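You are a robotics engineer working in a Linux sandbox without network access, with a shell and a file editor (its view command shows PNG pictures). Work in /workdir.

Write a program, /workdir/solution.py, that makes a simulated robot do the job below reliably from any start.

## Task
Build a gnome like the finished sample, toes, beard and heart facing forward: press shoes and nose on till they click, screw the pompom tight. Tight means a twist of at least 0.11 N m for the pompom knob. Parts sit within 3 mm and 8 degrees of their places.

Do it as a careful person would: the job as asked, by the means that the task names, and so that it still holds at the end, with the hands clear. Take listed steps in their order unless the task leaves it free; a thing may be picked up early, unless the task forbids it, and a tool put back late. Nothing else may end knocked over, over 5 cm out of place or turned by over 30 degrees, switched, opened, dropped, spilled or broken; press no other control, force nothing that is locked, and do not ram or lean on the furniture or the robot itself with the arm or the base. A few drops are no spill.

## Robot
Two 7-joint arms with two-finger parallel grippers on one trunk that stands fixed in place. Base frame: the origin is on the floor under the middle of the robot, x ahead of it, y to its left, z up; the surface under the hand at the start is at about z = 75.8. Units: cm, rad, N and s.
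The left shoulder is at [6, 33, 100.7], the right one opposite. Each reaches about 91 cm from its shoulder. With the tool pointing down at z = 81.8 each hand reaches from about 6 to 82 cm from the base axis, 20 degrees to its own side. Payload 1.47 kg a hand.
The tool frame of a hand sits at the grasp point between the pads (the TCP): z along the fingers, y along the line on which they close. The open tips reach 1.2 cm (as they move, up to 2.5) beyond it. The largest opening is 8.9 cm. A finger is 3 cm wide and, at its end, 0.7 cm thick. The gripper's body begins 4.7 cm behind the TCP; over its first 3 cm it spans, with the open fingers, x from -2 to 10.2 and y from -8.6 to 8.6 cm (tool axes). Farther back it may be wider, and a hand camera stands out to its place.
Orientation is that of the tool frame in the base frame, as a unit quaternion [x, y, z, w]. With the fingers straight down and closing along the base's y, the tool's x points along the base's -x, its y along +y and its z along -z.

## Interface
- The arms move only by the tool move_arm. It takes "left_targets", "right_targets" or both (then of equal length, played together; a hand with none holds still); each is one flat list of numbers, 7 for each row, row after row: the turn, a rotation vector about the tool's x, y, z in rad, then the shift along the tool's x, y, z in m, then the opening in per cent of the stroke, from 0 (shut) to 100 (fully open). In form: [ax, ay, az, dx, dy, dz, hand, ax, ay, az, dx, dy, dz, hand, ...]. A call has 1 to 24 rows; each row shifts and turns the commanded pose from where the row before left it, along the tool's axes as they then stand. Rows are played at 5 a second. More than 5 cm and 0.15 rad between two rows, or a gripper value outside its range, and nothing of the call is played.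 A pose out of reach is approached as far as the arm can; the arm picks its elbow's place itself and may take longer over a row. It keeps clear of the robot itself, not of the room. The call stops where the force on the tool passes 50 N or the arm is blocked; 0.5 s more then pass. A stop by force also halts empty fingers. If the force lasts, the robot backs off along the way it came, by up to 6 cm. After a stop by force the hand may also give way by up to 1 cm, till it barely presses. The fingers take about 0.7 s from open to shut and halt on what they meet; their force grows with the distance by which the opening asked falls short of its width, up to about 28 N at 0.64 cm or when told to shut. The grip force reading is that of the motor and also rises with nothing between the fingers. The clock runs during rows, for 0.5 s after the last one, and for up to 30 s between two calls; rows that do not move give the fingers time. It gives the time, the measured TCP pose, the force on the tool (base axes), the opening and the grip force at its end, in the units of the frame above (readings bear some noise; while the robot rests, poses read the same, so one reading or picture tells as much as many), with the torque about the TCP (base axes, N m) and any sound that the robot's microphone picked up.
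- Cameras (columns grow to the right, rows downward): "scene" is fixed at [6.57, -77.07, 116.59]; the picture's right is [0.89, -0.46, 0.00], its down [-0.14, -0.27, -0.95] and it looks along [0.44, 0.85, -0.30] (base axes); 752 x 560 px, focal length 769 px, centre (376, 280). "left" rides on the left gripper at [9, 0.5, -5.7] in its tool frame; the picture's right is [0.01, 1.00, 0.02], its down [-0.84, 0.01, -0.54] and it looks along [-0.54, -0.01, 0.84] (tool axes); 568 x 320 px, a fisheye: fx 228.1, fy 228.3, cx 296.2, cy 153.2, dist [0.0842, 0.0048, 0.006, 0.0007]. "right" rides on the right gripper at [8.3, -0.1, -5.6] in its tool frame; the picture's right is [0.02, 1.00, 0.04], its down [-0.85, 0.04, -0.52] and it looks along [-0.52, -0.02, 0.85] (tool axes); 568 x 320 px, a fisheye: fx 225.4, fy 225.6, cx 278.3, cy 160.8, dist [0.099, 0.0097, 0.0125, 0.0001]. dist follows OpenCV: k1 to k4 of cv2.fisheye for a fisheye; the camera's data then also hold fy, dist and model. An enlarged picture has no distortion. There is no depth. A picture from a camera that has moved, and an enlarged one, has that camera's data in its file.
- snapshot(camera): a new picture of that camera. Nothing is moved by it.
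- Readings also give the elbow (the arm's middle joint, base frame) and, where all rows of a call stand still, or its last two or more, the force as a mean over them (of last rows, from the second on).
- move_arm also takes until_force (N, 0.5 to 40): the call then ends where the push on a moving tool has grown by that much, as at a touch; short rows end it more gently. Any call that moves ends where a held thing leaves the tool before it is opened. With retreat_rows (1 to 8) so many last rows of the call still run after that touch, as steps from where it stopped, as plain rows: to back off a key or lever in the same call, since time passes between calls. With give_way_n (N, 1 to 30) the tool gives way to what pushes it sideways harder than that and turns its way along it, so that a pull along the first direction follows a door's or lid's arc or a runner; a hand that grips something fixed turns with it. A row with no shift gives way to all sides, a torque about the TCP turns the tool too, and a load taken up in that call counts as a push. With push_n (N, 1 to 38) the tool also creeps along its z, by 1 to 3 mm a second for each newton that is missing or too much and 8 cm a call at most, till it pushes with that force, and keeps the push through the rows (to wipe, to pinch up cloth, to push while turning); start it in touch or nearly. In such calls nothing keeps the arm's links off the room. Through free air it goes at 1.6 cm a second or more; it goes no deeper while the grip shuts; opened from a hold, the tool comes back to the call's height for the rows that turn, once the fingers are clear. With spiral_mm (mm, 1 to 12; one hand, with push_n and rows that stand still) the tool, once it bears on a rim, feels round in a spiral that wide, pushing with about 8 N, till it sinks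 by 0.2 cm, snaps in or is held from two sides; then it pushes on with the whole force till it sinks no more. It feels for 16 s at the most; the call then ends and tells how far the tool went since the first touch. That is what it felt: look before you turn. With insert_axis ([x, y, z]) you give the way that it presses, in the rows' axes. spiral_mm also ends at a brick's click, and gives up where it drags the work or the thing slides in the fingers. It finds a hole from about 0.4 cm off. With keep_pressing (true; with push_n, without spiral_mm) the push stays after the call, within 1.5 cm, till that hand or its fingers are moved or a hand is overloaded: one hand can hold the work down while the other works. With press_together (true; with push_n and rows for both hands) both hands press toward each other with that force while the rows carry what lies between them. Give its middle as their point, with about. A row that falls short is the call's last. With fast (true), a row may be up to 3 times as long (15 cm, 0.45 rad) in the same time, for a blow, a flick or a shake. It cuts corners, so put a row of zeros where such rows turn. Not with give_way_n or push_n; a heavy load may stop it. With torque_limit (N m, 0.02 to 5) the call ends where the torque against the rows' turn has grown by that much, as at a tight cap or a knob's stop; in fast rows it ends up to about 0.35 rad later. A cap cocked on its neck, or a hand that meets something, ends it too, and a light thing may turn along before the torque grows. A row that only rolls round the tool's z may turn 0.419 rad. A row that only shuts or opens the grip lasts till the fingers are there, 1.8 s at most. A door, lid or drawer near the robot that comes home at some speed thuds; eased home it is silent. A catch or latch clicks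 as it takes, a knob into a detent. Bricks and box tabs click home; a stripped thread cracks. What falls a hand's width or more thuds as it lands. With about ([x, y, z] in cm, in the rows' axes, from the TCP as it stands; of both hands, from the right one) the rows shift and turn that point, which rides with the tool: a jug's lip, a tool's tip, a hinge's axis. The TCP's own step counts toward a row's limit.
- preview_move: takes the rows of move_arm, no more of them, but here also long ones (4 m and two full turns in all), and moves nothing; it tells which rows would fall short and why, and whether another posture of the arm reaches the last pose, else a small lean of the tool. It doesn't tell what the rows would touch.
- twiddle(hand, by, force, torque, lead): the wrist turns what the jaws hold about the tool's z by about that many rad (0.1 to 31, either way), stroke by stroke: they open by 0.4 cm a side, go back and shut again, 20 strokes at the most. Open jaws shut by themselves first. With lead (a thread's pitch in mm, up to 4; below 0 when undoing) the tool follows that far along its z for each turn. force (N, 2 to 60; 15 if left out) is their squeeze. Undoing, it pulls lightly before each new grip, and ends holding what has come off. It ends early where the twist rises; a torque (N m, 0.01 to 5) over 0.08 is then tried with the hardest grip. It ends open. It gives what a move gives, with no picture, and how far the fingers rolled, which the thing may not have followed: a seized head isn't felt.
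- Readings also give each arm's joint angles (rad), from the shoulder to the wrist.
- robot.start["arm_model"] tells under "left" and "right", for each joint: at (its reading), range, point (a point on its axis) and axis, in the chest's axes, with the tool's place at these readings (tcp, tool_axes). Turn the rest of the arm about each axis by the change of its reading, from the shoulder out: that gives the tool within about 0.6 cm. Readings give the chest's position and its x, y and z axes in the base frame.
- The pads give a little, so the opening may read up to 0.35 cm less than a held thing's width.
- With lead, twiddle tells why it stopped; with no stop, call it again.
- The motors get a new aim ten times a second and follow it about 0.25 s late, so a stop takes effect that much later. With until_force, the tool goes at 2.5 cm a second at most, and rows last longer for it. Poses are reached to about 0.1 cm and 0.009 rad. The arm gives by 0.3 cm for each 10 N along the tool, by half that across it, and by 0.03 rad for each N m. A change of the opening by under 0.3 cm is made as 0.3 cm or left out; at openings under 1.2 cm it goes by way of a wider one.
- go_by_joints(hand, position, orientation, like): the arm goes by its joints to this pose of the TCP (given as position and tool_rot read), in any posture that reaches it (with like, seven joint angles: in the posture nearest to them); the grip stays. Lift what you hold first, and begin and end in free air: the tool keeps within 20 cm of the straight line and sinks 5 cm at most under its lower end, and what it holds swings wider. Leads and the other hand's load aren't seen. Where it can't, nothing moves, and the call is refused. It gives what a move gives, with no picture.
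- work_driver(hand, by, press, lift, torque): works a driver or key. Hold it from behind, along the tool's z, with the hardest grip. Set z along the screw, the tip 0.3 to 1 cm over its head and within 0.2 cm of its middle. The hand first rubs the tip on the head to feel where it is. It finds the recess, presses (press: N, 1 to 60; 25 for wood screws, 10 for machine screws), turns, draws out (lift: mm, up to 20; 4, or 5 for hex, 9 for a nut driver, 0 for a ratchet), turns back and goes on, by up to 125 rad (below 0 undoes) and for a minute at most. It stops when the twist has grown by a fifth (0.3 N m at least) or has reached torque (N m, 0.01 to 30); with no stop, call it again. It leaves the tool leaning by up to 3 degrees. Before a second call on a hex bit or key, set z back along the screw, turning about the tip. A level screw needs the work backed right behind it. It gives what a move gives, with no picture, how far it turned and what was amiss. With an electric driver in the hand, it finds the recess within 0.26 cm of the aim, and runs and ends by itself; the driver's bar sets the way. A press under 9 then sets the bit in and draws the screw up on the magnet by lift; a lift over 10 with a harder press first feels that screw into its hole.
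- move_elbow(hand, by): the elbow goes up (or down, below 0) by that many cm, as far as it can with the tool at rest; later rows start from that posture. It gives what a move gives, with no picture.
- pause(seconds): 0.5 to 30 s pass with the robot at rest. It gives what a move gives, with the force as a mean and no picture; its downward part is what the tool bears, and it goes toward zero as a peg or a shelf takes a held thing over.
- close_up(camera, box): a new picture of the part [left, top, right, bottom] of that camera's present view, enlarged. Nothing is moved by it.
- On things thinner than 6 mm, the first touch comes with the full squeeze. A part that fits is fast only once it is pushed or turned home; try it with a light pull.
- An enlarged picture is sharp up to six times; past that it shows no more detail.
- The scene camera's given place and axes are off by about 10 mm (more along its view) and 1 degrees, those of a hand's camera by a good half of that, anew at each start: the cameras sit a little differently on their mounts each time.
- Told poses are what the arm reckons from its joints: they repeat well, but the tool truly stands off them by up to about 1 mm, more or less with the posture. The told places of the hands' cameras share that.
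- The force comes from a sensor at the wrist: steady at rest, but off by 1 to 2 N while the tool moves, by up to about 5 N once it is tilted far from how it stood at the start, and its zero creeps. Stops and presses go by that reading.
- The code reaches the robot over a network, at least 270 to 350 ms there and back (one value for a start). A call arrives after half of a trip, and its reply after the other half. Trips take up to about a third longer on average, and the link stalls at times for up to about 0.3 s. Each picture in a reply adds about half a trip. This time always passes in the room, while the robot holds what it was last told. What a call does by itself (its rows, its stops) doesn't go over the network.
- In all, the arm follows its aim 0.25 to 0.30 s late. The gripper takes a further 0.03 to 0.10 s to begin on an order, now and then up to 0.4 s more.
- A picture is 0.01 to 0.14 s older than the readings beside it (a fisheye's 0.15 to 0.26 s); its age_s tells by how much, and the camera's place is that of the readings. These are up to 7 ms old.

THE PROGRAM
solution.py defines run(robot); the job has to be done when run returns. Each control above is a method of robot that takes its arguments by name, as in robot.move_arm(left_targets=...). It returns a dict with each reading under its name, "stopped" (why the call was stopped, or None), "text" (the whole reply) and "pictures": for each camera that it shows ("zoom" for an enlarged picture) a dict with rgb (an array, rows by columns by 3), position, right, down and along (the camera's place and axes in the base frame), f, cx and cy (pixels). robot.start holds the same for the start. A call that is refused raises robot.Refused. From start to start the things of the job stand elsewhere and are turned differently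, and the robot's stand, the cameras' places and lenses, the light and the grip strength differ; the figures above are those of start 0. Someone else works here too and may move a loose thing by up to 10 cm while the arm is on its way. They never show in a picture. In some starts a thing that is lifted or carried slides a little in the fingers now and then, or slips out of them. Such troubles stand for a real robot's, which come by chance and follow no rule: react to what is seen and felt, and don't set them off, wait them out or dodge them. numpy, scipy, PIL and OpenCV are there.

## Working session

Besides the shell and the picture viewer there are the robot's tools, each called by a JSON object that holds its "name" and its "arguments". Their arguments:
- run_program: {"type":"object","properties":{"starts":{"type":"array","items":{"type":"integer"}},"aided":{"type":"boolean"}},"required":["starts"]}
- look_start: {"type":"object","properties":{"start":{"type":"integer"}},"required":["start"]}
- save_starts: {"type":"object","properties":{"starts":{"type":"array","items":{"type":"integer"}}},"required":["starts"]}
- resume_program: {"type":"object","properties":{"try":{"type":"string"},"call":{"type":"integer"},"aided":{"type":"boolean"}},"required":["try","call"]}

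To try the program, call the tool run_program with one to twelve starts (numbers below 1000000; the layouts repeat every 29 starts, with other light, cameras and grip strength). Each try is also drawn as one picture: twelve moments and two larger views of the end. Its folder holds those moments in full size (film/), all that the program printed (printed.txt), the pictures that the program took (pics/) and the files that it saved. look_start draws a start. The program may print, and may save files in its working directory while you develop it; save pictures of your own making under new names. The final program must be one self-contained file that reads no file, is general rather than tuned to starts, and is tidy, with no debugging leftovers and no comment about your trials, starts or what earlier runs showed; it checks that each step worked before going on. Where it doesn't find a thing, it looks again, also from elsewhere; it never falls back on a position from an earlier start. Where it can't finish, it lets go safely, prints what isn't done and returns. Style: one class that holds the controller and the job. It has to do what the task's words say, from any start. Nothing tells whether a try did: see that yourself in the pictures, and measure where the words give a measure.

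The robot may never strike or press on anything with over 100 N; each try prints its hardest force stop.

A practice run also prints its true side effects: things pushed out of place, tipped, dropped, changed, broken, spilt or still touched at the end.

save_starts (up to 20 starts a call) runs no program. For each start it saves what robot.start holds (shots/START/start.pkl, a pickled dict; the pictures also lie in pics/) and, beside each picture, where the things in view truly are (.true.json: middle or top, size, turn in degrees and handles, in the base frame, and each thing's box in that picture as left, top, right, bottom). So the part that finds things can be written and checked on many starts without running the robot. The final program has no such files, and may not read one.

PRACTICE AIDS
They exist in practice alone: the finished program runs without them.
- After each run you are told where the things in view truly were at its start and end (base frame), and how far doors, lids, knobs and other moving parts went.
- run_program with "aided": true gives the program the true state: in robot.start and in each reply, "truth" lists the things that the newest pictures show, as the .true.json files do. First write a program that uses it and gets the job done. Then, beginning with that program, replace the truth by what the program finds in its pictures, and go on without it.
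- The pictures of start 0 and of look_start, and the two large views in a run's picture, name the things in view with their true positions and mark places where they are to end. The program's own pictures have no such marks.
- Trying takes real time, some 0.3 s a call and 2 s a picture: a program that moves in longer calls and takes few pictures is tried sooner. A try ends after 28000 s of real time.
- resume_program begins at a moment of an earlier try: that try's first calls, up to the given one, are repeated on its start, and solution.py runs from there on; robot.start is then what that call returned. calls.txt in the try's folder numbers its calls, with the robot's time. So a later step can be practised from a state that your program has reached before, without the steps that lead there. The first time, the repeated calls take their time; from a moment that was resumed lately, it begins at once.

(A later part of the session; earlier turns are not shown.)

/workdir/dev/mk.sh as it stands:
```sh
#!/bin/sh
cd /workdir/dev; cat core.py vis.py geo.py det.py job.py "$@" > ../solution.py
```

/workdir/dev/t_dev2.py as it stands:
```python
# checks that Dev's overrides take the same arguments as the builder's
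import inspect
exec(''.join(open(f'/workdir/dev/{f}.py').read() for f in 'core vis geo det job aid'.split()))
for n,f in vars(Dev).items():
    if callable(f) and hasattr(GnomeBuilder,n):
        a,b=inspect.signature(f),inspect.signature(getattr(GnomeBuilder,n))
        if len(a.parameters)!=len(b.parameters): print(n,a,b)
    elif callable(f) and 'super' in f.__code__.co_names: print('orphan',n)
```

```bash
cd /workdir/dev && sed -n 420,780p job.py
```

```text
            return 0.0
        x, y, height = (inverse(self.seat(name)) @ fit.pose)[:3, 3] if self.parent[name] in THINGS else np.zeros(3)
        if fit.support < 0.5 or np.hypot(x, y) > 0.7 or height < -0.7:
            raise Moved("the %s is not where it was" % kind(name))
        self.attach(name, self.parent[name], fit.pose)
        return fit.support

    def glance(self, hand):
        """Makes sure, from where the hand is, that nobody has moved one of the tall things since the last survey."""
        for name in () if self.surveyed else ("base", "body", "hat"):
            if self.parent[name] is None:
                view = self.look(hand, self.surface(self.family(name)), 1.5)
                fit = self.refine(name, [view], [0.002] * 3 + [0.2] * 3 + [0.01], self.pose(name))
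                if fit.length > 12 and fit.support < 0.3:
                    raise Moved("the %s is not where it was" % name)

    def check_hold(self, name, fresh=False, views=()):
        """Finds how the part sits in the fingers: a fresh grip centres and turns it, later it may slide between the pads."""
        hand, points = self.parent[name], self.surface(self.family(name))
        about, spread = self.pads(hand), [0.015, 0.04, 0.04, 0.12, 0.02, 0.12, 0.002]
        slides = [about[:3, [0, 2]] @ (4.5 * step[:2]) for step in FEELING[2:]]
        slides += [-drop * UP for drop in np.arange(2, 0.6 * (points[:, 2].max() - about[2, 3]) + 1.2, 0.7)]
        if fresh:
            about[:3, :3] = yawed(yaw_of(about @ frame(rotation=yawed(90))) - 90)
            spread, slides, self.swell[name] = [0.01, 0.01, 0.1, 0.03, 0.1, 0.03, 0.03], [], 0.0
        fit = self.refine(name, [*self.look_together(hand, points, 1.2), *views], spread, about, self.swell[name],
                          [shifted(self.pose(name), slide) for slide in slides])
        if fit.support < 0.45:
            raise Trouble("the %s is not in the hand as it should be" % kind(name))
        self.attach(name, hand, fit.pose)
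        self.swell[name] = fit.swell

    def sight(self, name):
        """Places the held part and the mouth of its seat against each other by close pictures of both."""
        mouth = self.seat(name) @ frame((0, 0, ENTRIES[kind(name)]))
        views = self.look_together(self.parent[name], mouth[None, :3, 3], 2.2)
        self.check_hold(name, views=views)
        if name == "heart":
            fit = fit_pose([HOLE], self.pose("base"), self.covered(views), [0.001] * 3 + [0.15, 0.15, 0.05, 0.01], mouth)
        else:
            fit = self.refine(host(name), views, [0.001] * 3 + [0.08, 0.08, 0.03, 0.01], mouth)
        if fit.support > 0.55:
            self.attach(host(name), self.parent[host(name)], fit.pose)

    def overlook(self, hand, x, y, heading, slant, roll):
        """A wide picture from high up, looking `slant` degrees from straight down; from nearer by if x is out of reach."""
        arm, lens = self.arm[hand], self.lens[hand]
        rotation = pointing(arm.side * heading, slant - 32, arm.side * roll)
        tool = frame([x, arm.side * y, self.table + 40] - rotation @ self.mount[hand][:3, 3], rotation)
        tools = np.array([shifted(tool, (-back, 0, 0)) for back in (0, 4, -4, 8, -8, 12, 16, 20)])
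        joints, reached = posture_for(arm, tools)
        easy = reached & (comfort(arm, joints) > 0.1) & (self.body_gap(hand, self.posed(hand, joints)[1]) > 3)
        self.travel(hand, tools[easy.argmax()])
        self.move(hand, self.aim[hand], rest=0)
        return self.picture(hand, np.array([lens["cx"], lens["cy"]]), 140)

    def tour(self, hand, ahead):
        """Pictures of the hand's half of the table; its first tour also calibrates its camera."""
        self.grip(hand, FULL)
        if hand not in self.edge:
            self.edge[hand] = np.clip(mat_edge(self.overlook(hand, 40, 15, 20, 40, 0), self.table), 52, 80)
        views = [self.overlook(hand, self.edge[hand] + ahead + x, *rest) for x, *rest in TOUR]
        self.park(hand)
        if hand not in self.fix:
            self.fix[hand], mat = calibrate(views, self.table)
            self.table = np.median(mat[:, 2]) - MAT
            views = [view._replace(pose=view.pose @ self.fix[hand]) for view in views]
        return views

    def identify(self, name, views):
        """Seeks a missing thing in the views."""
        look, shape, views, found = LOOKS[kind(name)], self.pieces(self.family(name), name), self.covered(views, name), []
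        for rest in RESTS.get(name, [np.eye(4)]):
            for score, point in blobs(views, look.patches, self.table + carry(rest, look.mark)[2])[:3]:
                if score > max([look.merit] + [merit for merit, _ in found]):
                    fit = recognise(views, name, shape, rest, point)
                    found.append((score * fit.support ** 2, fit.pose))
        merit, pose = max(found, key=lambda entry: entry[0], default=(0, None))
        if merit > look.merit:
            self.attach(name, None, pose)

    def examine(self, name, point):
        """Looks from all round for the part near that point, where it may lie on any side; tells whether it is there."""
        hand, point, views = "left" if point[1] > 0 else "right", np.r_[point[:2], self.table], []
        size = np.ptp(SKINS[kind(name)], axis=0).max()
        self.attach(name, None, NOWHERE)
        for heading in (-45, -135, 135, 45):
            self.watch(hand, [name], carry(frame(point), lathe((1, 1.2), sides=4)), [self.arm[hand].side * heading], 35)
            views.append(self.look(hand, [point + min(0.4 * size, 3) * UP], 1.8 + 0.6 * size))
        self.park(hand)
        fit = recognise_lying(self.covered(views, name), kind(name), self.pieces(self.family(name), name), point)
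        if fit.length * (fit.support - 0.52) > 3:
            self.attach(name, None, fit.pose)
        return name not in self.missing()

    def search(self, name, views, tried):
        """Seeks a part that was moved or has fallen: looks closely at the spots of its colour that are not tried yet."""
        height = 3 if name in ("body", "hat", "beard") else 1.2
        points = [point for _, point in blobs(self.covered(views, name), LOOKS[kind(name)].patches[-1:], self.table + height)]
        for point in [point for point in points if all(np.linalg.norm(point - old) > 2 for old in tried)][:3]:
            tried.append(point)
            try:
                if self.examine(name, point):
                    return
            except Trouble as trouble:
                print(trouble)

    def confirm(self, name, views, enough=0.0):
        """Counts the thing as missing unless the views show it where it is thought to be."""
        with suppress(Moved):
            if self.measure(name, facing(views, self.pose(name)[:3, 3])[:5]) >= enough:
                return
        self.attach(name, None, NOWHERE)

    def recover(self, name, views, tried):
        """Seeks a thing that has gone: a part may also have dropped onto its own seat."""
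        if name in SEATS and host(name) not in self.missing():
            self.attach(name, host(name), self.seat(name))
            self.confirm(name, views, 0.62)
        if name in self.missing() and name in ("base", "sample", "beard", "heart"):
            self.identify(name, views)
        if name in self.missing() and kind(name) in LYING and not {"base", "sample"} & set(self.missing()):
            self.search(name, views, tried)

    def survey(self):
        """Looks the table over, again and again from elsewhere till every thing is found."""
        views, first, tried = [], self.bench is None, {name: [] for name in THINGS}
        for ahead in (0, 6, -8):
            for hand in HANDS:
                self.park(hand)
            self.floor = self.table + 25
            views += [view for hand in HANDS for view in self.tour(hand, ahead)]
            for name in self.others("stand", *self.missing(), *self.done):
                self.confirm(name, views)
            for name in self.missing() if first else ():
                self.identify(name, views)
            self.floor = self.table + (TALL if first else 9)
            for name in self.missing() if ahead or not first else ():
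                self.recover(name, views, tried[name])
            if not self.missing():
                break
        self.floor = self.table
        if set(self.missing()) - {"sample"}:
            raise Lost("cannot find: " + ", ".join(self.missing()))
        if self.on_stand("beard"):
            self.attach("stand", None, self.pose("beard"))
        places = [self.pose(name)[:2, 3] for name in self.others("sample")]
        if first:
            self.bench = ConvexHull(places).equations
        bench, self.surveyed = self.spots(2)[:, :2], True
        self.clutter = np.vstack([carve(views, self.solids(THINGS), self.table, bench), outskirts(np.vstack([bench, places]), self.table)])

    # ---- planning

    def run_cost(self, hand, lows, highs, opening, tree):
        """How awkward the straight run between each pair of tool poses is, and the posture to begin it in."""
        arm, cost = self.arm[hand], np.full(len(lows), np.inf)
        upper, reached = posture_for(arm, highs)
        lower, also = solve_joints(arm, lows, upper, 12)
        easy = np.minimum(comfort(arm, upper), comfort(arm, lower))
        keep = np.flatnonzero(reached & also & (easy > 0.05) & (np.abs(upper - lower).max(1) < 1.0))
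        if len(keep):
            body, fingers = hand_balls(round(opening, 1))
            gaps = []
            for share in (0, 0.2, 0.6, 1):
                tools, balls = self.posed(hand, lower[keep] + share * (upper - lower)[keep])
                tools[:, :3] = (lows + share * (highs - lows))[keep, :3]
                gaps.append([room(place_balls(tools, fingers), tree, self.table - 0.8), room(place_balls(tools, body), tree, self.table),
                             room(balls[:, 7:19], tree, self.table), self.body_gap(hand, balls)])
            finger, body, link, own = np.min(gaps, 0)
            passing = np.min([self.body_gap(hand, self.posed(hand, joints)[1]) for joints in np.linspace(self.joints(hand), upper[keep], 7)[3:]], 0)
            cost[keep] = (penalty(finger - 0.1, 1.0) + 3 * penalty(body - 0.3, 2.5) + 2 * penalty(link + 0.3, 3) + penalty(own, 4)
                          + 2 * penalty(easy[keep] - 0.05, 0.4) + 0.02 * np.abs(upper[keep, 6]) + 0.15 * np.maximum(10 - passing, 0))
        for snag in self.snags[hand]:
            cost += 3 * np.exp(-8 * np.minimum(*(((joints - snag) ** 2).sum(1) for joints in (lower, upper))))
        return cost, upper

    def extend(self, reaches, poses, way, tree, spare=SPARE):
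        """Goes on from each reach, in the same grasp, to the best of the part's poses; `way` leads from there to free air."""
        found = []
        for hand, width in sorted({(reach.hand, reach.grasp.width) for reach in reaches}):
            group = [reach for reach in reaches if (reach.hand, reach.grasp.width) == (hand, width)]
            lows = np.concatenate([poses @ reach.grasp.tool for reach in group])
            costs, postures = self.run_cost(hand, lows, way(lows), width + spare, tree)
            for reach, cost, joints in zip(group, costs.reshape(len(group), -1), postures.reshape(len(group), -1, 7)):
                k = cost.argmin()
                if cost[k] < np.inf:
                    found.append(Reach(reach.cost + cost[k], hand, reach.grasp, poses[k], way, joints[k], reach))
        return found

    def to_rest(self, name, reaches, pose):
        """Extends the reaches to the part lying in that pose."""
        rise = {"body": 6.5, "hat": 7.5, "beard": 7.0}.get(name, 5.5)
        return self.extend(reaches, alike(name, pose), backed(2, rise), self.obstacles(name))

    def to_seat(self, name, reaches):
        """Extends the reaches to the part's seat on the base."""
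        way, tree = raised(max(ENTRIES[kind(name)] + 2.2, 3.4 if name == "pompom" else 6.0)), self.obstacles(name)
        if self.parent[name] == "base" and name in ("body", "beard", "heart"):
            way = self.leaving(name, OFF_SEAT)
        gives = self.extend(reaches, alike(name, self.seat(name)), way, tree, 0.2)
        return [give for give in gives if name != "heart" or self.extend([give], give.pose[None], OFF_HEART, tree, 0.8)]

    def takes(self, name, grasps, hands=HANDS):
        """The ways to take up the part; one that is already on its seat is taken there."""
        return holds(grasps, hands) if self.parent[name] else self.to_rest(name, holds(grasps, hands), self.pose(name))

    def level_takes(self, name):
        """Further ways to take up a part that lies awkwardly."""
        grasps = level_grasps(kind(name), self.pose(name))
        return self.extend(holds(grasps), self.pose(name)[None], OFF_TABLE, self.obstacles(name))

    def spots(self, spacing):
        """Places on the table among those where the parts lay."""
        grid = GRID[::round(spacing / CELL), ::round(spacing / CELL)].reshape(-1, 2)
        grid = grid[(grid @ self.bench[:, :2].T + self.bench[:, 2]).max(1) < 0]
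        return np.c_[grid, np.full(len(grid), self.table)]

    def open_spots(self, name):
        """Yields a few spots with the most room round them."""
        spots = self.spots(2)
        space = np.minimum(self.obstacles(name).query(spots + UP)[0], 9) - 0.01 * np.linalg.norm(spots - self.pose(name)[:3, 3], axis=1)
        for _ in range(6):
            spot = spots[space.argmax()]
            space[np.linalg.norm(spots - spot, axis=1) < 9] = -9
            yield spot

    def rests(self, name):
        """Poses in which the part can be set down, each with a cost."""
        if name == "beard":
            return [(abs(yaw) / 60, self.pose("stand") @ frame(rotation=yawed(yaw))) for yaw in range(-90, 91, 15)]
        if name == "base":
            return [(0, frame((*self.pose(name)[:2, 3], self.table), yawed(yaw_of(self.pose(name)))))]
        tree, rest, rests = self.obstacles(name), RESTS.get(name, [np.eye(4)])[0], []
        rest = shifted(rest, -carry(rest, MIDDLES[kind(name)]) * [1, 1, 0])
        for spot in self.open_spots(name):
            for yaw in range(0, 360, 360 if SYMMETRY[kind(name)] > 2 else 45):
                pose = frame(spot, yawed(yaw)) @ rest
                rests.append((3 * penalty(tree.query(carry(pose, SKINS[kind(name)]))[0].min() - 1, 3), pose))
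        return [(cost, pose) for cost, pose in rests if cost < np.inf]

    def plan_rest(self, name, takes):
        """Where to set the part down, if possible so that it can go to its seat from there."""
        if name == "nose":
            holder = cheapest(self.takes("beard", LAYING_GRASPS))
            gives = holds(GRASPS[name], [OTHER[holder.hand]] if holder else HANDS)
        else:
            gives = self.to_seat(name, holds(GRASPS[kind(name)])) if name in SEATS else []
        plans = []
        for cost, pose in self.rests(name):
            put = cheapest(self.to_rest(name, takes, pose))
            if put:
                onward = cheapest(self.to_rest(name, gives, pose))
                cost += onward.cost - 0.02 * self.arm[onward.hand].side * pose[1, 3] if onward else 20
                plans.append(put._replace(cost=cost + put.cost))
        return cheapest(plans) or self.plan_righting(name, takes)

    def plan_righting(self, name, takes):
        """How to set the part down as nearly upright as one of the grasps allows, if need be from just above the table."""
        tree, plans = self.obstacles(name), []
        places = np.array([frame(spot, yawed(yaw)) for spot in self.open_spots(name) for yaw in range(0, 360, 45)])
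        places = places[tree.query(places[:, :3, 3] + UP)[0] > np.ptp(SKINS[kind(name)][:, 0]) / 2 + 1.5]
        tools = np.array([frame(rotation=pointing(0, tilt)) for tilt in range(-72, 50, 4)])
        for take in takes if len(places) else ():
            poses = tools @ inverse(take.grasp.tool)
            body, fingers = ((place_balls(tools, balls) @ [0, 0, 1, -1]).min(1) for balls in hand_balls(take.grasp.width))
            bottom = (poses[:, 2, :3] @ SKINS[kind(name)].T).min(1) + poses[:, 2, 3]
            drop = np.maximum(bottom - np.minimum(fingers - 0.1, body - 1.2), 0)
            lean = np.arccos(np.clip(poses[:, 2, :3] @ UPRIGHT.get(name, UP), -1, 1))
            costs = 3 * lean + 4 * (lean > (0.8 if kind(name) == "shoe" else 0.4)) + drop ** 2
            k = costs.argmin()
            pose = shifted(poses[k], (drop[k] - bottom[k]) * UP - carry(poses[k], MIDDLES[kind(name)]) * [1, 1, 0])
            plans += self.extend([take._replace(cost=take.cost + costs[k])], places @ pose, OFF_TABLE, tree)
        if not plans:
            raise Trouble("no hand can move the %s" % kind(name))
        return cheapest(plans)

    def seat_cost(self, name):
        """How awkward the part's seat is to get at; the hat covers the rod, so the pompom's seat counts with it."""
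        give = cheapest(self.to_seat(name, holds(GRASPS[kind(name)])))
        return (give.cost if give else np.inf) + (self.seat_cost("pompom") if name == "hat" else 0)

    def plan_base(self, name):
        """A place close by for the base from which the part's seat is within reach."""
        home, tree, places = self.pose("base"), self.obstacles("base"), []
        for distance, heading, yaw in product((2.5, 4.2, 7), range(90, 271, 45), (0,) if SYMMETRY[kind(name)] > 2 else (0, 20, -20)):
            pose = shifted(home, yawed(heading) @ (distance, 0, 0)) @ frame(rotation=yawed(yaw))
            self.attach("base", None, pose)
            cost = penalty(tree.query(self.surface(["base"]))[0].min() - 0.5, 2) + (distance / 4) ** 3 / 2 + abs(yaw) / 40
            places.append((cost + self.seat_cost(name) if cost < np.inf else cost, pose))
        self.attach("base", None, home)
        cost, pose = min(places, key=lambda place: place[0])
        put = cheapest(self.to_rest("base", self.takes("base", ROD_GRASPS), pose))
        if cost == np.inf or not put:
            raise Trouble("no hand reaches the seat of the %s" % kind(name))
        return put

    def meeting(self, take, fetches, spots, lying):
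        """The best place for the beard, taken that way and lying that way, and the other hand's reach to its peg."""
        holder, presser, tree, pairs = take.hand, OTHER[take.hand], self.obstacles("beard", "nose"), []
        first = place_balls(take.grasp.tool[None], np.vstack(hand_balls(take.grasp.width)))
        for fetch, spin in product(fetches, (0, 180)):
            nose = SEATS["nose"] @ frame(rotation=yawed(spin))
            second = place_balls((nose @ fetch.grasp.tool)[None], np.vstack(hand_balls(fetch.grasp.width)))
            pairs.append((take.cost + fetch.cost + 2 * penalty(ball_gap(first, second)[0] - 0.4, 2) + spin / 900, fetch, nose))
        cost, fetch, nose = min(pairs, key=lambda pair: pair[0], default=(np.inf, None, None))
        if cost == np.inf or (place_balls(lying[None], first[0]) @ [0, 0, 1, -1]).min() < 0.3:
            return Reach(np.inf, holder, take.grasp), None
        places = np.array([frame(spot, yawed(yaw)) @ lying for spot, yaw in product(spots, range(0, 360, 30))])
        held, pressed = places @ take.grasp.tool, nose @ fetch.grasp.tool
        holding, first = self.run_cost(holder, held, raised(5)(held), take.grasp.width, self.obstacles("beard"))
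        pressing, second = self.run_cost(presser, places @ pressed, places @ frame((6, 0, 0)) @ pressed, fetch.grasp.width, tree)
        balls = self.posed(holder, solve_joints(self.arm[holder], held, first, 8)[0])[1]
        costs = cost + holding + pressing + penalty(ball_gap(balls[:, 7:], self.posed(presser, second)[1][:, 7:]) - 3, 6)
        costs += penalty(tree.query(places[:, :3, 3])[0] - 4, 4)
        if fetch.joints is not None:
            swept = np.vstack(self.posed(presser, np.linspace(self.joints(presser), fetch.joints, 7)[3:])[1])
            costs += 2 * penalty(ball_gap(balls, swept) - 5, 6)
        k = costs.argmin()
        return (Reach(costs[k], holder, take.grasp, places[k], raised(5), first[k], take),
                Reach(0, presser, fetch.grasp, places[k] @ nose, raised(6, places[k, :3, 0]), second[k], fetch))

    def plan_meeting(self):
        """How one hand holds the beard with its back on the table and the other brings the nose; None for both if they cannot."""
        spots, plans = self.spots(1), []
        space = self.obstacles("beard").query(spots + 2 * UP)[0]
        spots = thinned(spots[np.argsort(-space)[:1 + (space > 4.2).sum()]], 5)
        for holder, presser in OTHER.items():
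            fetches = self.takes("nose", GRASPS["nose"], [presser])
            plans += [self.meeting(take, fetches, spots, lying) for take in self.takes("beard", LAYING_GRASPS, [holder]) for lying in ON_BACK]
        return min([plan for plan in plans if plan[0].cost < np.inf], key=lambda plan: plan[0].cost, default=(None, None))

    def plan_push(self, name, hand):
        """The shut hand's pose just over the part: if there is room, flat on the nose, and with a corner on a shoe so as not to turn it."""
        (front, _, axis), tool, other = self.pose(name)[:3, :3].T, self.aim[hand][:3, :3], OTHER[hand]
        neighbour = place_balls(self.tool(other)[None], np.vstack(hand_balls(round(self.width(other), 1))))[0]
        present, side = np.arcsin(-axis @ tool[:, 0]), np.sign(front @ tool[:, 0])
        for lean in (0 if name == "nose" else side * max(side * present, rad(14)), present):
            corner = 1.4 * np.sign(lean) * (name != "nose" or abs(lean) > 0.08)
            goal = frame(carry(self.pose(name), 2.45 * UP), tool @ turn([0, present - lean, 0])) @ frame((-corner, 0, -fingertip(0)))
            body = place_balls(goal[None], hand_balls(0)[0])
            if min(room(body, self.obstacles()), ball_gap(body, neighbour)) > 0.5 and self.clear_to(hand, shifted(goal, 4 * axis)):
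                break
        return goal

    # ---- handling

    def grasp(self, name, take):
        """Looks at the part from close by and takes hold of it."""
        hand, grasp = take.hand, take.grasp
        spare = 0.8 if self.parent[name] else SPARE
        self.attach(name, self.parent[name], min(alike(name, self.pose(name)), key=lambda pose: np.abs(pose - take.pose).sum()))
        self.grip(hand, grasp.width + spare)
        self.travel(hand, self.leaving(name, take.way)(take.pose @ grasp.tool), take.joints)
        self.measure(name, self.look_twice(hand, name))
        goal = self.pose(name) @ grasp.tool
        self.exit[hand] = self.leaving(name, take.way)(goal)
        self.withdraw(hand)
        self.glide(hand, shifted(goal, 0.6 * unit((self.aim[hand] - goal)[:3, 3])))
        if room(place_balls(goal[None], hand_balls(grasp.width)[1]), cKDTree(np.zeros((1, 3))), self.table)[0] < 0.1:
            self.settle(hand, shifted(goal, 0.25 * UP))
```

```bash
cd /workdir/dev && sed -n 780,1111p job.py
```

```text
            self.settle(hand, shifted(goal, 0.25 * UP))
            self.feed(hand, shifted(goal, -0.15 * UP), 1.2, 0.1)
        else:
            self.settle(hand, goal)
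        if abs(self.grip(hand, 0) - grasp.width) > min(0.5, grasp.width / 2):
            self.grip(hand, grasp.width + spare)
            raise Trouble("missed the %s" % kind(name))
        self.taken[name] = self.pose(name)
        self.attach(name, hand)
        self.exit[hand] = take.way(self.aim[hand]) if spare < SPARE else shifted(self.aim[hand], 7 * UP)
        self.check_hold(name, fresh=True)

    def leaving(self, name, way):
        """The empty hand's way from the part to free air: the upright heart is in the way of fingers that rise."""
        return OFF_HEART if name == "heart" and self.parent[name] == "base" else way

    def release(self, name, parent, way):
        """Leaves the held part where it is."""
        hand = self.parent[name]
        self.ease(hand)
        self.attach(name, parent)
        self.let_go(hand, self.leaving(name, way))

    def let_go(self, hand, way):
        """Opens the hand a little and takes it that way to free air."""
        self.grip(hand, self.width(hand) + 0.8)
        self.exit[hand] = way(self.aim[hand])
        self.withdraw(hand)

    def bring(self, name, give):
        """Takes up the part, unless it is held, and carries it to where it is lowered from."""
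        if self.parent[name] != give.hand:
            self.grasp(name, give.before)
            self.glide(give.hand, self.exit[give.hand])
            self.glance(OTHER[give.hand])
        self.travel(give.hand, give.way(self.holding(name, give.pose)), give.joints)

    def set_down(self, name, put):
        """Brings the part to a resting place, by feel from higher up if it is unclear how it is held."""
        self.bring(name, put)
        hand, above = put.hand, 1.8
        try:
            self.check_hold(name)
        except Trouble:
            above = 5.0
        goal = self.holding(name, put.pose)
        self.exit[hand] = shifted(goal, 5.5 * UP)
        self.withdraw(hand)
        for aside in FEELING if put.pose[2, 3] > self.table + 6 and name == "beard" else FEELING[:1]:
            self.settle(hand, shifted(goal, 2 * aside + above * UP))
            self.feed(hand, shifted(goal, 2 * aside - 0.6 * UP), 2.5, 0.25)
            if self.tool(hand)[2, 3] < goal[2, 3] + 0.7:
                return self.release(name, None, put.way)
        self.release(name, None, put.way)
        raise Trouble("the %s does not lie as it should" % kind(name))

    def insert(self, name, give):
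        """Starts the held part on its peg or rod, or in its hole, feeling round if it does not go."""
        hand, entry = give.hand, ENTRIES[kind(name)]
        self.check_hold(name)
        self.measure(host(name), self.look_twice(hand, host(name)))
        self.exit[hand] = give.way(self.holding(name, self.seated(name)))
        self.withdraw(hand)
        self.glide(hand, self.holding(name, self.seated(name) @ frame((entry + 0.8) * UP)))
        for attempt, aside in enumerate(FEELING[:1] + FEELING):
            if attempt == (name != "heart") and name not in ("nose", "pompom"):
                self.post_watcher(name)
            self.sight(name)
            if np.linalg.norm(turn_of((self.local[name] @ give.grasp.tool)[:3, :3])[:2]) > 0.25:
                raise Trouble("the %s has tipped in the fingers" % kind(name))
            seat = self.seated(name)
            self.settle(hand, self.holding(name, seat @ frame(aside + (entry + 0.3) * UP)))
            self.feed(hand, shifted(self.aim[hand], -0.95 * seat[:3, 2]), 2.5)
            if self.height(name) < entry - 0.3:
                return
            self.move(hand, shifted(self.aim[hand], 0.8 * seat[:3, 2]))
        raise Trouble("the %s does not go on" % kind(name))

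    def lower(self, name, give):
        """Slides the part down to its seat and lets it go; the hat just above it, so as not to turn the beard."""
        hand = give.hand
        if self.height(name) > 2:
            self.glide(hand, shifted(self.aim[hand], (0.7 - self.height(name)) * UP))
        self.square(name)
        self.feed(hand, shifted(self.aim[hand], ((0.25 if name == "hat" else -0.8) - self.height(name)) * UP), 8 if name == "heart" else 2)
        if self.height(name) > 0.7:
            raise Trouble("the %s does not go down" % kind(name))
        self.release(name, "base", give.way)

    def square(self, name):
        """Turns the held part about its seat's axis till it faces forward."""
        if SYMMETRY[kind(name)] < 3:
            self.check_hold(name)
            pose, hand = self.pose(name), self.parent[name]
            self.move(hand, pose @ frame(rotation=yawed(yaw_of(inverse(pose) @ self.seated(name)))) @ inverse(pose) @ self.aim[hand])

    def lay_back(self, hold):
        """Holds the beard with its back on the table, which bears the push on the nose."""
        self.bring("beard", hold)
        self.check_hold("beard")
        goal = self.holding("beard", hold.pose)
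        self.glide(hold.hand, shifted(goal, 0.7 * UP))
        self.feed(hold.hand, shifted(goal, -0.9 * UP), 2.5)

    def push_home(self, name, hand):
        """Presses on the very top of the part with the shut fingertips."""
        self.attach(name, host(name), self.seated(name))
        self.measure(name, self.look_twice(hand, name))
        if abs(yaw_of(inverse(self.seated(name)) @ self.pose(name))) > 3:
            raise Trouble("the %s has turned on its peg" % kind(name))
        self.grip(hand, 0)
        axis, goal = self.pose(name)[:3, 2], self.plan_push(name, hand)
        self.exit[hand] = shifted(goal, 4 * axis)
        self.withdraw(hand)
        self.settle(hand, goal)
        self.feed(hand, shifted(self.aim[hand], -5.2 * axis), 36, 0.3, 1.1)
        self.ease(hand)
        self.withdraw(hand)

    def press(self, name, give):
        """Presses the part onto its peg till it clicks: in the grip, and then harder than the grip can."""
        hand, clicks = give.hand, self.clicks
        self.square(name)
        try:
            self.feed(hand, shifted(self.aim[hand], -(self.height(name) + 1.1) * self.seat(name)[:3, 2]), 14)
            self.release(name, host(name), give.way)
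            for _ in range(3):
                if self.clicks == clicks:
                    self.push_home(name, hand)
        finally:
            if self.clicks > clicks:
                self.clicked.add(name)
                self.done.add(name)

    def steady(self, hand):
        """Presses the base onto the table with the shut fingers; gives their hold, or None if they cannot."""
        sweep = carry(self.tool(OTHER[hand]), lathe((12, -11), (12, -2)))
        tree = cKDTree(np.vstack([self.obstacles().data, sweep]))
        hold = cheapest(self.extend(holds(STEADYING_GRASPS, [hand]), alike("body", self.pose("base")), backed(6), tree, 0))
        if hold:
            self.grip(hand, 0)
            self.travel(hand, hold.way(hold.pose @ hold.grasp.tool), hold.joints)
        return hold if hold and self.bear_down(hold) else None

    def bear_down(self, hold):
        """Sets the steadying fingers down afresh on their spot; tells whether they press."""
        hand, spot = hold.hand, hold.pose @ hold.grasp.tool
        self.ease(hand)
        self.move(hand, shifted(self.aim[hand], 0.4 * UP))
        self.glide(hand, shifted(spot, 0.3 * UP))
        return self.feed(hand, shifted(spot, -2.8 * UP), 15, 0.3) > 10

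    def turn_left(self, hand):
        """How far the wrist can still turn clockwise."""
        return 2.8 + self.arm[hand].side * self.joints(hand)[6]

    def spin(self, hand, angle, **options):
        count = 1 + int(abs(angle) / 0.4)
        return self.play(hand, [[0, 0, angle / count, 0, 0, 0]] * count, self.aim[hand] @ frame(rotation=turn([0, 0, angle])), **options)

    def regrip(self, hand, hold):
        """Lets go of the pompom, turns the wrist back and takes it again, centred on the rod and clear of the hat."""
        helper = OTHER[hand]
        self.grip(hand, 4.3)
        pushes = [self.force(helper)]
        self.spin(hand, self.turn_left(hand) - 5.5)
        pushes.append(self.force(helper))
        self.settle(hand, frame((self.seat("pompom") @ GRASPS["pompom"][0].tool)[:3, 3], self.aim[hand][:3, :3]))
        pushes.append(self.force(helper))
        if hold and (np.linalg.norm(np.ptp(pushes, axis=0)) > 2 or pushes[-1][2] < 8):
            self.bear_down(hold)
        if self.grip(hand, 0) < 2.5:
            raise Trouble("the pompom is not on the rod")

    def screw(self, give):
        """Screws the pompom down stroke by stroke, and tightens it till the wrist feels enough twist at rest."""
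        hand, firm = give.hand, 0
        self.attach("pompom", "base")
        try:
            self.grip(hand, 4.3)
            zero, hold = self.twist(hand), self.steady(OTHER[hand])
            push = 3 if hold else 8
            for _ in range(14):
                self.regrip(hand, hold)
                if self.spin(hand, self.turn_left(hand) - 0.9, rest=0, push_n=push, torque_limit=0.08):
                    if hold:
                        self.bear_down(hold)
                    for _ in range(10):
                        self.spin(hand, 0.07, rest=0, **{} if hold else {"push_n": push})
                        firm += self.twist(hand) - zero >= TIGHT
                        if firm == 2:
                            return
            raise Trouble("the pompom does not get tight")
        finally:
            self.grip(hand, 4.3)
            self.exit[hand] = give.way(self.aim[hand])
            self.withdraw(hand)

    def inspect(self, name):
        """Checks by pictures from two sides that the part sits right, and that those before it still do."""
        holder, views = host(name), []
        self.attach(name, holder, self.seated(name))
        parts = [part for part in self.family(holder)[1:] if self.faults[part] < REFITS]
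        telling = [part for part in parts if part not in ("body", "beard", "hat")] or [name]
        points = np.array([self.surface([part]).mean(0) for part in telling])
        hand = "left" if points[:, 1].mean() > 0 else "right"
        for aside in (-40, 40):
            self.watch(hand, telling, points, [yaw_of(self.pose(holder)) + 180 + aside], 50)
            views.append(self.look(hand, self.surface(self.family(holder)), 1.0))
        self.park(hand)
        self.measure(holder, views)
        self.done.add(name)
        for part in parts:
            self.judge(part, views)

    def judge(self, name, views):
        """Has a part that does not sit right fitted again, unless it is clicked on or clamped for good."""
        finished = "pompom" in self.done
        firm = name in self.clicked or name == "beard" and finished
        self.faults[name] += 1
        if not firm:
            self.done.discard(name)
        self.measure(name, views)
        off = inverse(self.seated(name)) @ self.pose(name)
        if firm or name not in CLICKING and np.linalg.norm(off[:3, 3]) < 0.3:
            self.attach(name, host(name), self.seated(name) @ frame(rotation=off[:3, :3]))
            if abs(yaw_of(off)) < (8 if firm else 4 + finished + self.faults[name] / 2):
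                self.done.add(name)
                self.faults[name] -= 1
            elif firm and finished:
                self.faults[name] = REFITS

    def make_way(self, name):
        """Moves the base or the part to where a hand can bring them together."""
        if name != "nose" and self.seat_cost(name) == np.inf:
            self.set_down("base", self.plan_base(name))
        else:
            takes = self.takes(name, GRASPS[kind(name)] + SHIFTING_GRASPS.get(kind(name), []))
            self.set_down(name, self.plan_rest(name, takes or sorted(self.level_takes(name), key=lambda take: take.cost)[:30]))
        self.clear_hands()

    def stand_up(self, name):
        """Turns a fallen part toward its feet, or takes the beard back to its stand, and looks how it has come to lie."""
        tree, grasps = cKDTree(self.surface(self.family(name), name)), ROLLING_GRASPS[kind(name)]
        gaps = room(place_balls(np.array([grasp.tool for grasp in grasps]), np.vstack(hand_balls(grasps[0].width))), tree)
        takes = self.takes(name, [grasp for grasp, gap in zip(grasps, gaps) if gap > -0.12])
        self.set_down(name, self.plan_rest(name, takes) if name == "beard" else self.plan_righting(name, takes + self.level_takes(name)))
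        self.clear_hands()
        if not self.on_stand(name) and not self.examine(name, carry(self.pose(name), MIDDLES[kind(name)])):
            raise Trouble("the %s has rolled off" % kind(name))

    def install(self, name):
        """Fits one part, or makes way for it if no hand can bring it to its seat."""
        for part in (host(name), name):
            if self.fallen(part):
                return self.stand_up(part)
        grasps = GRASPS[kind(name)]
        if name == "beard" and self.parent[name]:
            grasps = TURNING_GRASPS + ([] if self.parent["hat"] else grasps)
        hold, give = self.plan_meeting() if name == "nose" else (None, cheapest(self.to_seat(name, self.takes(name, grasps))))
        if not give and self.parent[name]:
            self.faults[name] = REFITS
            return self.done.add(name)
        if not give or name == "hat" and self.seat_cost(name) == np.inf:
            return self.make_way(name)
        if hold:
            self.lay_back(hold)
        if self.parent[name]:
            self.grasp(name, give)
        else:
            self.bring(name, give)
            self.insert(name, give)
        if name == "pompom":
            self.screw(give)
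        else:
            (self.press if name in CLICKING else self.lower)(name, give)
        self.clear_hands()
        self.inspect(name)

    def put_away(self, name, wary):
        """Sets the held part down; when wary of things that were moved, by a high way and where it lay before."""
        hand = self.parent[name]
        held = holds([Grasp(inverse(self.local[name]), round(self.width(hand), 1), 0)], [hand])
        back = wary and cheapest(self.extend(held, alike(name, self.taken[name]), raised(19), self.obstacles(name)))
        high = shifted(self.aim[hand], max(self.table + 22 - self.pose(name)[2, 3], 0) * UP)
        if wary and self.clear_to(hand, high):
            self.exit[hand] = high
            self.withdraw(hand)
        self.set_down(name, back or self.plan_rest(name, held))

    def clear_hands(self, wary=False):
        """Lets go of what the hands hold, on its seat or at a resting place, and parks them; a loose nose comes off the beard."""
        for hand in sorted(HANDS, key=lambda hand: ("beard" in self.load(hand), bool(self.load(hand)))):
            for name in filter(self.engaged, self.load(hand)[:1]):
                if name != "nose" or name in self.clicked:
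                    self.release(name, host(name), OFF_SEAT)
            self.withdraw(hand)
            for name in self.load(hand)[:1]:
                self.put_away(name, wary)
            self.park(hand)

    def give_up(self):
        """Clears the hands; what cannot be taken to a resting place is lowered till it touches."""
        with suppress(Trouble):
            self.clear_hands()
        for hand in HANDS:
            for name in self.load(hand)[:1]:
                with suppress(Trouble):
                    self.move(hand, shifted(self.aim[hand], (self.table - self.surface([name])[:, 2].min()) * UP), step=1, until_force=5)
                    self.release(name, None, OFF_SEAT)

    def build(self):
        tries, unsure, wary = Counter(), True, False
        while (name := next((name for name in SEATS if name not in self.done), None)) and tries[name] < 14:
            tries[name] += 1
            try:
                self.surveyed = False
                if unsure:
                    self.clear_hands(wary)
                    if self.parent[name] is None and name in ("nose", "pompom"):
                        self.attach(name, None, NOWHERE)
                    self.survey()
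                unsure = True
                self.install(name)
                unsure = False
            except Trouble as trouble:
                tries[name] += 6 * isinstance(trouble, Lost)
                wary = isinstance(trouble, Moved)
                print("%s: %s" % (name, trouble))
        self.give_up()
        left = [name for name in SEATS if name not in self.done or self.faults[name] >= REFITS]
        print("not done: " + ", ".join(left) if left else "the gnome is built")
```

```bash
cd /workdir/dev && ./mk.sh aid.py rundev.py && cat aid.py rundev.py && OMP_NUM_THREADS=1 python t_dev2.py
```

```text
import pickle,time,traceback
np.set_printoptions(suppress=True,linewidth=200,precision=2)
def column(xy,z0,z1,r):
    return lathe(*[(0.01,z1),(r,z1),(r,z0)],at=frame((*xy,0)),sides=int(8+r*8))
KEYS={'log slice base':'base','gnome body':'body','gnome beard':'beard','gnome hat':'hat','heart pick':'heart','gnome shoe':'shoe','gnome nose':'nose','pompom knob':'pompom','finished sample gnome':'sample','drying stand':'stand','sample sign':'sign'}
def truth_poses(T):
    out={}
    for t in T:
        key=KEYS.get(t['name'])
        if key is None or 'size' not in t: continue
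        if key=='shoe': key='shoe2' if 'shoe1' in out else 'shoe1'
        p=frame((*t['centre'][:2],t['foot_top_z'][0]),yawed(t['yaw']-90))
        if key[:4]=='shoe': p=p@frame((-0.65,0,0))
        if key=='beard': p=p@frame((-0.6,0,4.3))
        if key=='heart': p=frame(t['centre'],p[:3,:3]@ALONG_X)@frame((0,0,-5.95))
        out[key]=p
    return out

class Dev(GnomeBuilder):
    def __init__(self,robot):
        self.log,self.pics,self.fits,self.n,self.marks,self.ids=[],[],[],0,[],[]
        self.out=open('log.txt','w'); self.truth=None
        super().__init__(robot)
    def say(self,*a): print('#%d t%.0f'%(self.n,self.state['t']),*a,file=self.out,flush=True)
    def call(self,control,**a):
        self.n+=1
        try: stopped=super().call(control,**a)
        except Refusal as e: self.say('-- refused',e,a if control!='move_arm' else ''); raise
        r=self.state
        self.log.append((self.n,control,a,{k:v for k,v in r.items() if k not in('pictures','text','truth')}))
        extra=[l[:110] for l in r['text'].split('\n') if l.strip() and not l.startswith(('stops so far','head pan','t:','left_','right_','chest','left joints','right joints'))]
        if extra:
            h=a.get('hand') or ('left' if 'left_targets' in a else 'right'); self.show(h,'   '+control[:4],extra)
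        return stopped
    def show(self,h,tag='',extra=()):
        r=self.state
        self.say(tag,h[0],np.array(r[h+'_position']),'F',r[h+'_contact_force'],'tw %.2f'%self.twist(h),'w',r[h+'_grip_width'],*extra)
    def picture(self,hand,middle,half):
        zoom=self.robot.close_up
        class R:
            def close_up(_,**a): r=zoom(**a); self.truth=r.get('truth'); return r
        robot,self.robot=self.robot,R()
        try: v=super().picture(hand,middle,half)
        finally: self.robot=robot
        self.n+=1; self.ids.append(v.rgb)
        if any(t['name'] in KEYS and 'size' in t and t['centre'][2]<60 for t in self.truth or []): raise SystemError('on the floor')
        self.pics.append(dict(jpg=cv2.imencode('.jpg',v.rgb[...,::-1],[1,92])[1],pose=v.pose,f=v.f,centre=v.centre,tag='#%d'%self.n,hand=hand,tool={h:self.tool(h) for h in HANDS},width={h:self.width(h) for h in HANDS},fixed=hand in self.fix,balls=self.posed(OTHER[hand],self.joints(OTHER[hand]))[1][0,7:20],truth=self.truth))
        return v
    def against(self,name,pose):
        P=[p for n,p in truth_poses(self.truth or []).items() if kind(n)==kind(name)]
        T=[t for t in self.truth or [] if KEYS.get(t['name'])==kind(name) and 'size' in t]
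        if not T: return ''
        c=carry(pose,CENTRES[kind(name)]); t=min(T,key=lambda t:np.linalg.norm(c-t['centre']))
        return 'err %s'%(c-t['centre']).round(1)+(' %.0f'%((yaw_of(pose)-t['yaw']+270)%360-180) if SYMMETRY[kind(name)]<3 else '')
    def refine(self,name,views,spread,about,swell=0.0,guesses=()):
        before=self.pose(name); f=super().refine(name,views,spread,about,swell,guesses)
        idx=[[k for k,p in enumerate(self.ids) if p is v.rgb][0] for v in views]
        self.fits.append(dict(name=name,idx=idx,before=before,fit=tuple(f),spread=spread,about=about,swell=swell,poses={n:self.pose(n) for n in THINGS},family=self.family(name),eyes=[v.pose for v in views]))
        d=inverse(before)@f.pose
        self.say('  fit%d'%(len(self.fits)-1),name,self.parent[name],f.pose[:3,3].round(2),'%.1f'%yaw_of(f.pose),'d',d[:3,3].round(2),np.degrees(turn_of(d[:3,:3])).round(1),'sup %.2f len %.0f'%f[2:],self.against(name,f.pose))
        return f
    def identify(self,name,views):
        super().identify(name,views); self.say('  found',name,self.pose(name)[:3,3],'%.0f'%yaw_of(self.pose(name)),'up',self.pose(name)[2,:3])
    def tour(self,hand,ahead):
        v=super().tour(hand,ahead); self.say('  tour',hand,'edge %.0f table %.2f'%(self.edge[hand],self.table)); return v
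    def feed(self,hand,goal,*a):
        k=len(self.log); p0=self.tool(hand)[:3,3]; f0=self.force(hand); ax=unit((goal-self.aim[hand])[:3,3])
        push=super().feed(hand,goal,*a)
        self.say('  feed',' '.join('%.2f:%.0f'%((r[hand+'_position']-p0)@ax,(f0-r[hand+'_contact_force'])@ax) for *_,r in self.log[k:]),*['h %.2f'%self.height(n) for n in self.load(hand)[:1] if n in SEATS])
        return push
    def spin(self,hand,angle,**o):
        s=super().spin(hand,angle,**o)
        if angle>0: self.show(hand,'  spin %.2f'%angle)
        return s
    def mark(self,what):
        self.say('==',what)
        self.marks.append((self.n,pickle.dumps({k:getattr(self,k) for k in 'aim exit opening lens mount fix edge table floor parent local clutter bench faults swell clicks clicked done snags'.split() if k!='lens'})))
    def install(self,name):
        self.mark(name)
        if name==self.stop: raise SystemError('enough')
        try: super().install(name)
        except Trouble as e: self.say('!!',e); raise
    surveys=0; most=5; stop=None
    def survey(self):
        self.surveys+=1
        if self.surveys>self.most: raise SystemError('too many surveys')
        super().survey()
    def post_watcher(self,name): self.say('-- watcher'); super().post_watcher(name); self.say('  shift',self.watcher)
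    def examine(self,name,point):
        k=len(self.pics); ok=super().examine(name,point); p=self.pose(name)
        T=[(t['centre'],t.get('tilt')) for t in self.truth or [] if KEYS.get(t['name'])==kind(name) and 'size' in t]
        self.fits.append(dict(name=name,idx=list(range(k,len(self.pics))),before=frame(point),fit=(p,0,0,0),poses={n:self.pose(n) for n in THINGS},family=self.family(name)))
        self.say('-- examine%d'%(len(self.fits)-1),name,point.round(1),ok,carry(p,CENTRES[kind(name)]).round(1),'tilt %.0f'%np.degrees(np.arccos(np.clip(p[2,2],-1,1))),'true',T); return ok
    def inspect(self,name): self.say('  inspect'); super().inspect(name)
    def push_home(self,name,h): super().push_home(name,h); self.say('-- push lean %.0f'%np.degrees(np.arcsin(-self.pose(name)[:3,2]@self.aim[h][:3,0])))
    def bear_down(self,h): self.say('-- bear'); return super().bear_down(h)
    def grip(self,hand,opening):
        w=super().grip(hand,opening)
        if opening==0 and w>.2: self.show(hand,'  grip',['G',self.state[hand+'_grasp_force'],'tilt %.0f'%np.degrees(np.arcsin(-self.tool(hand)[2,0]))])
        return w
    def clear_hands(self,wary=False):
        try: super().clear_hands(wary)
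        except Trouble as e: self.say('!! clear',e); raise
    def set_down(self,name,takes):
        self.say('-- set down',name); super().set_down(name,takes)
    def save(self):
        pickle.dump({'pics':self.pics,'log':self.log,'truth':self.robot.start.get('truth'),'fix':self.fix,'mount':self.mount,'fits':self.fits,'marks':self.marks,'lens':{h:{k:v for k,v in l.items() if k!='rgb'} for h,l in self.lens.items()}},open('data.pkl','wb'))
CENTRES={'base':(0,0,10.72),'sample':(0,0,11.5),'body':(0,0,3.3),'hat':(0,0,4.4),'beard':(.55,0,-.85),'heart':(0,0,5.95),'shoe':(.65,0,1.05),'nose':(0,0,1),'pompom':(0,0,1.4)}
def run(robot):
    c=Dev(robot)
    try: c.build()
    except SystemError as e: print(e)
    finally: c.say('end'); c.save()
feed (self, hand, goal, *a) (self, hand, goal, limit, step=0.2, depth=inf)
```

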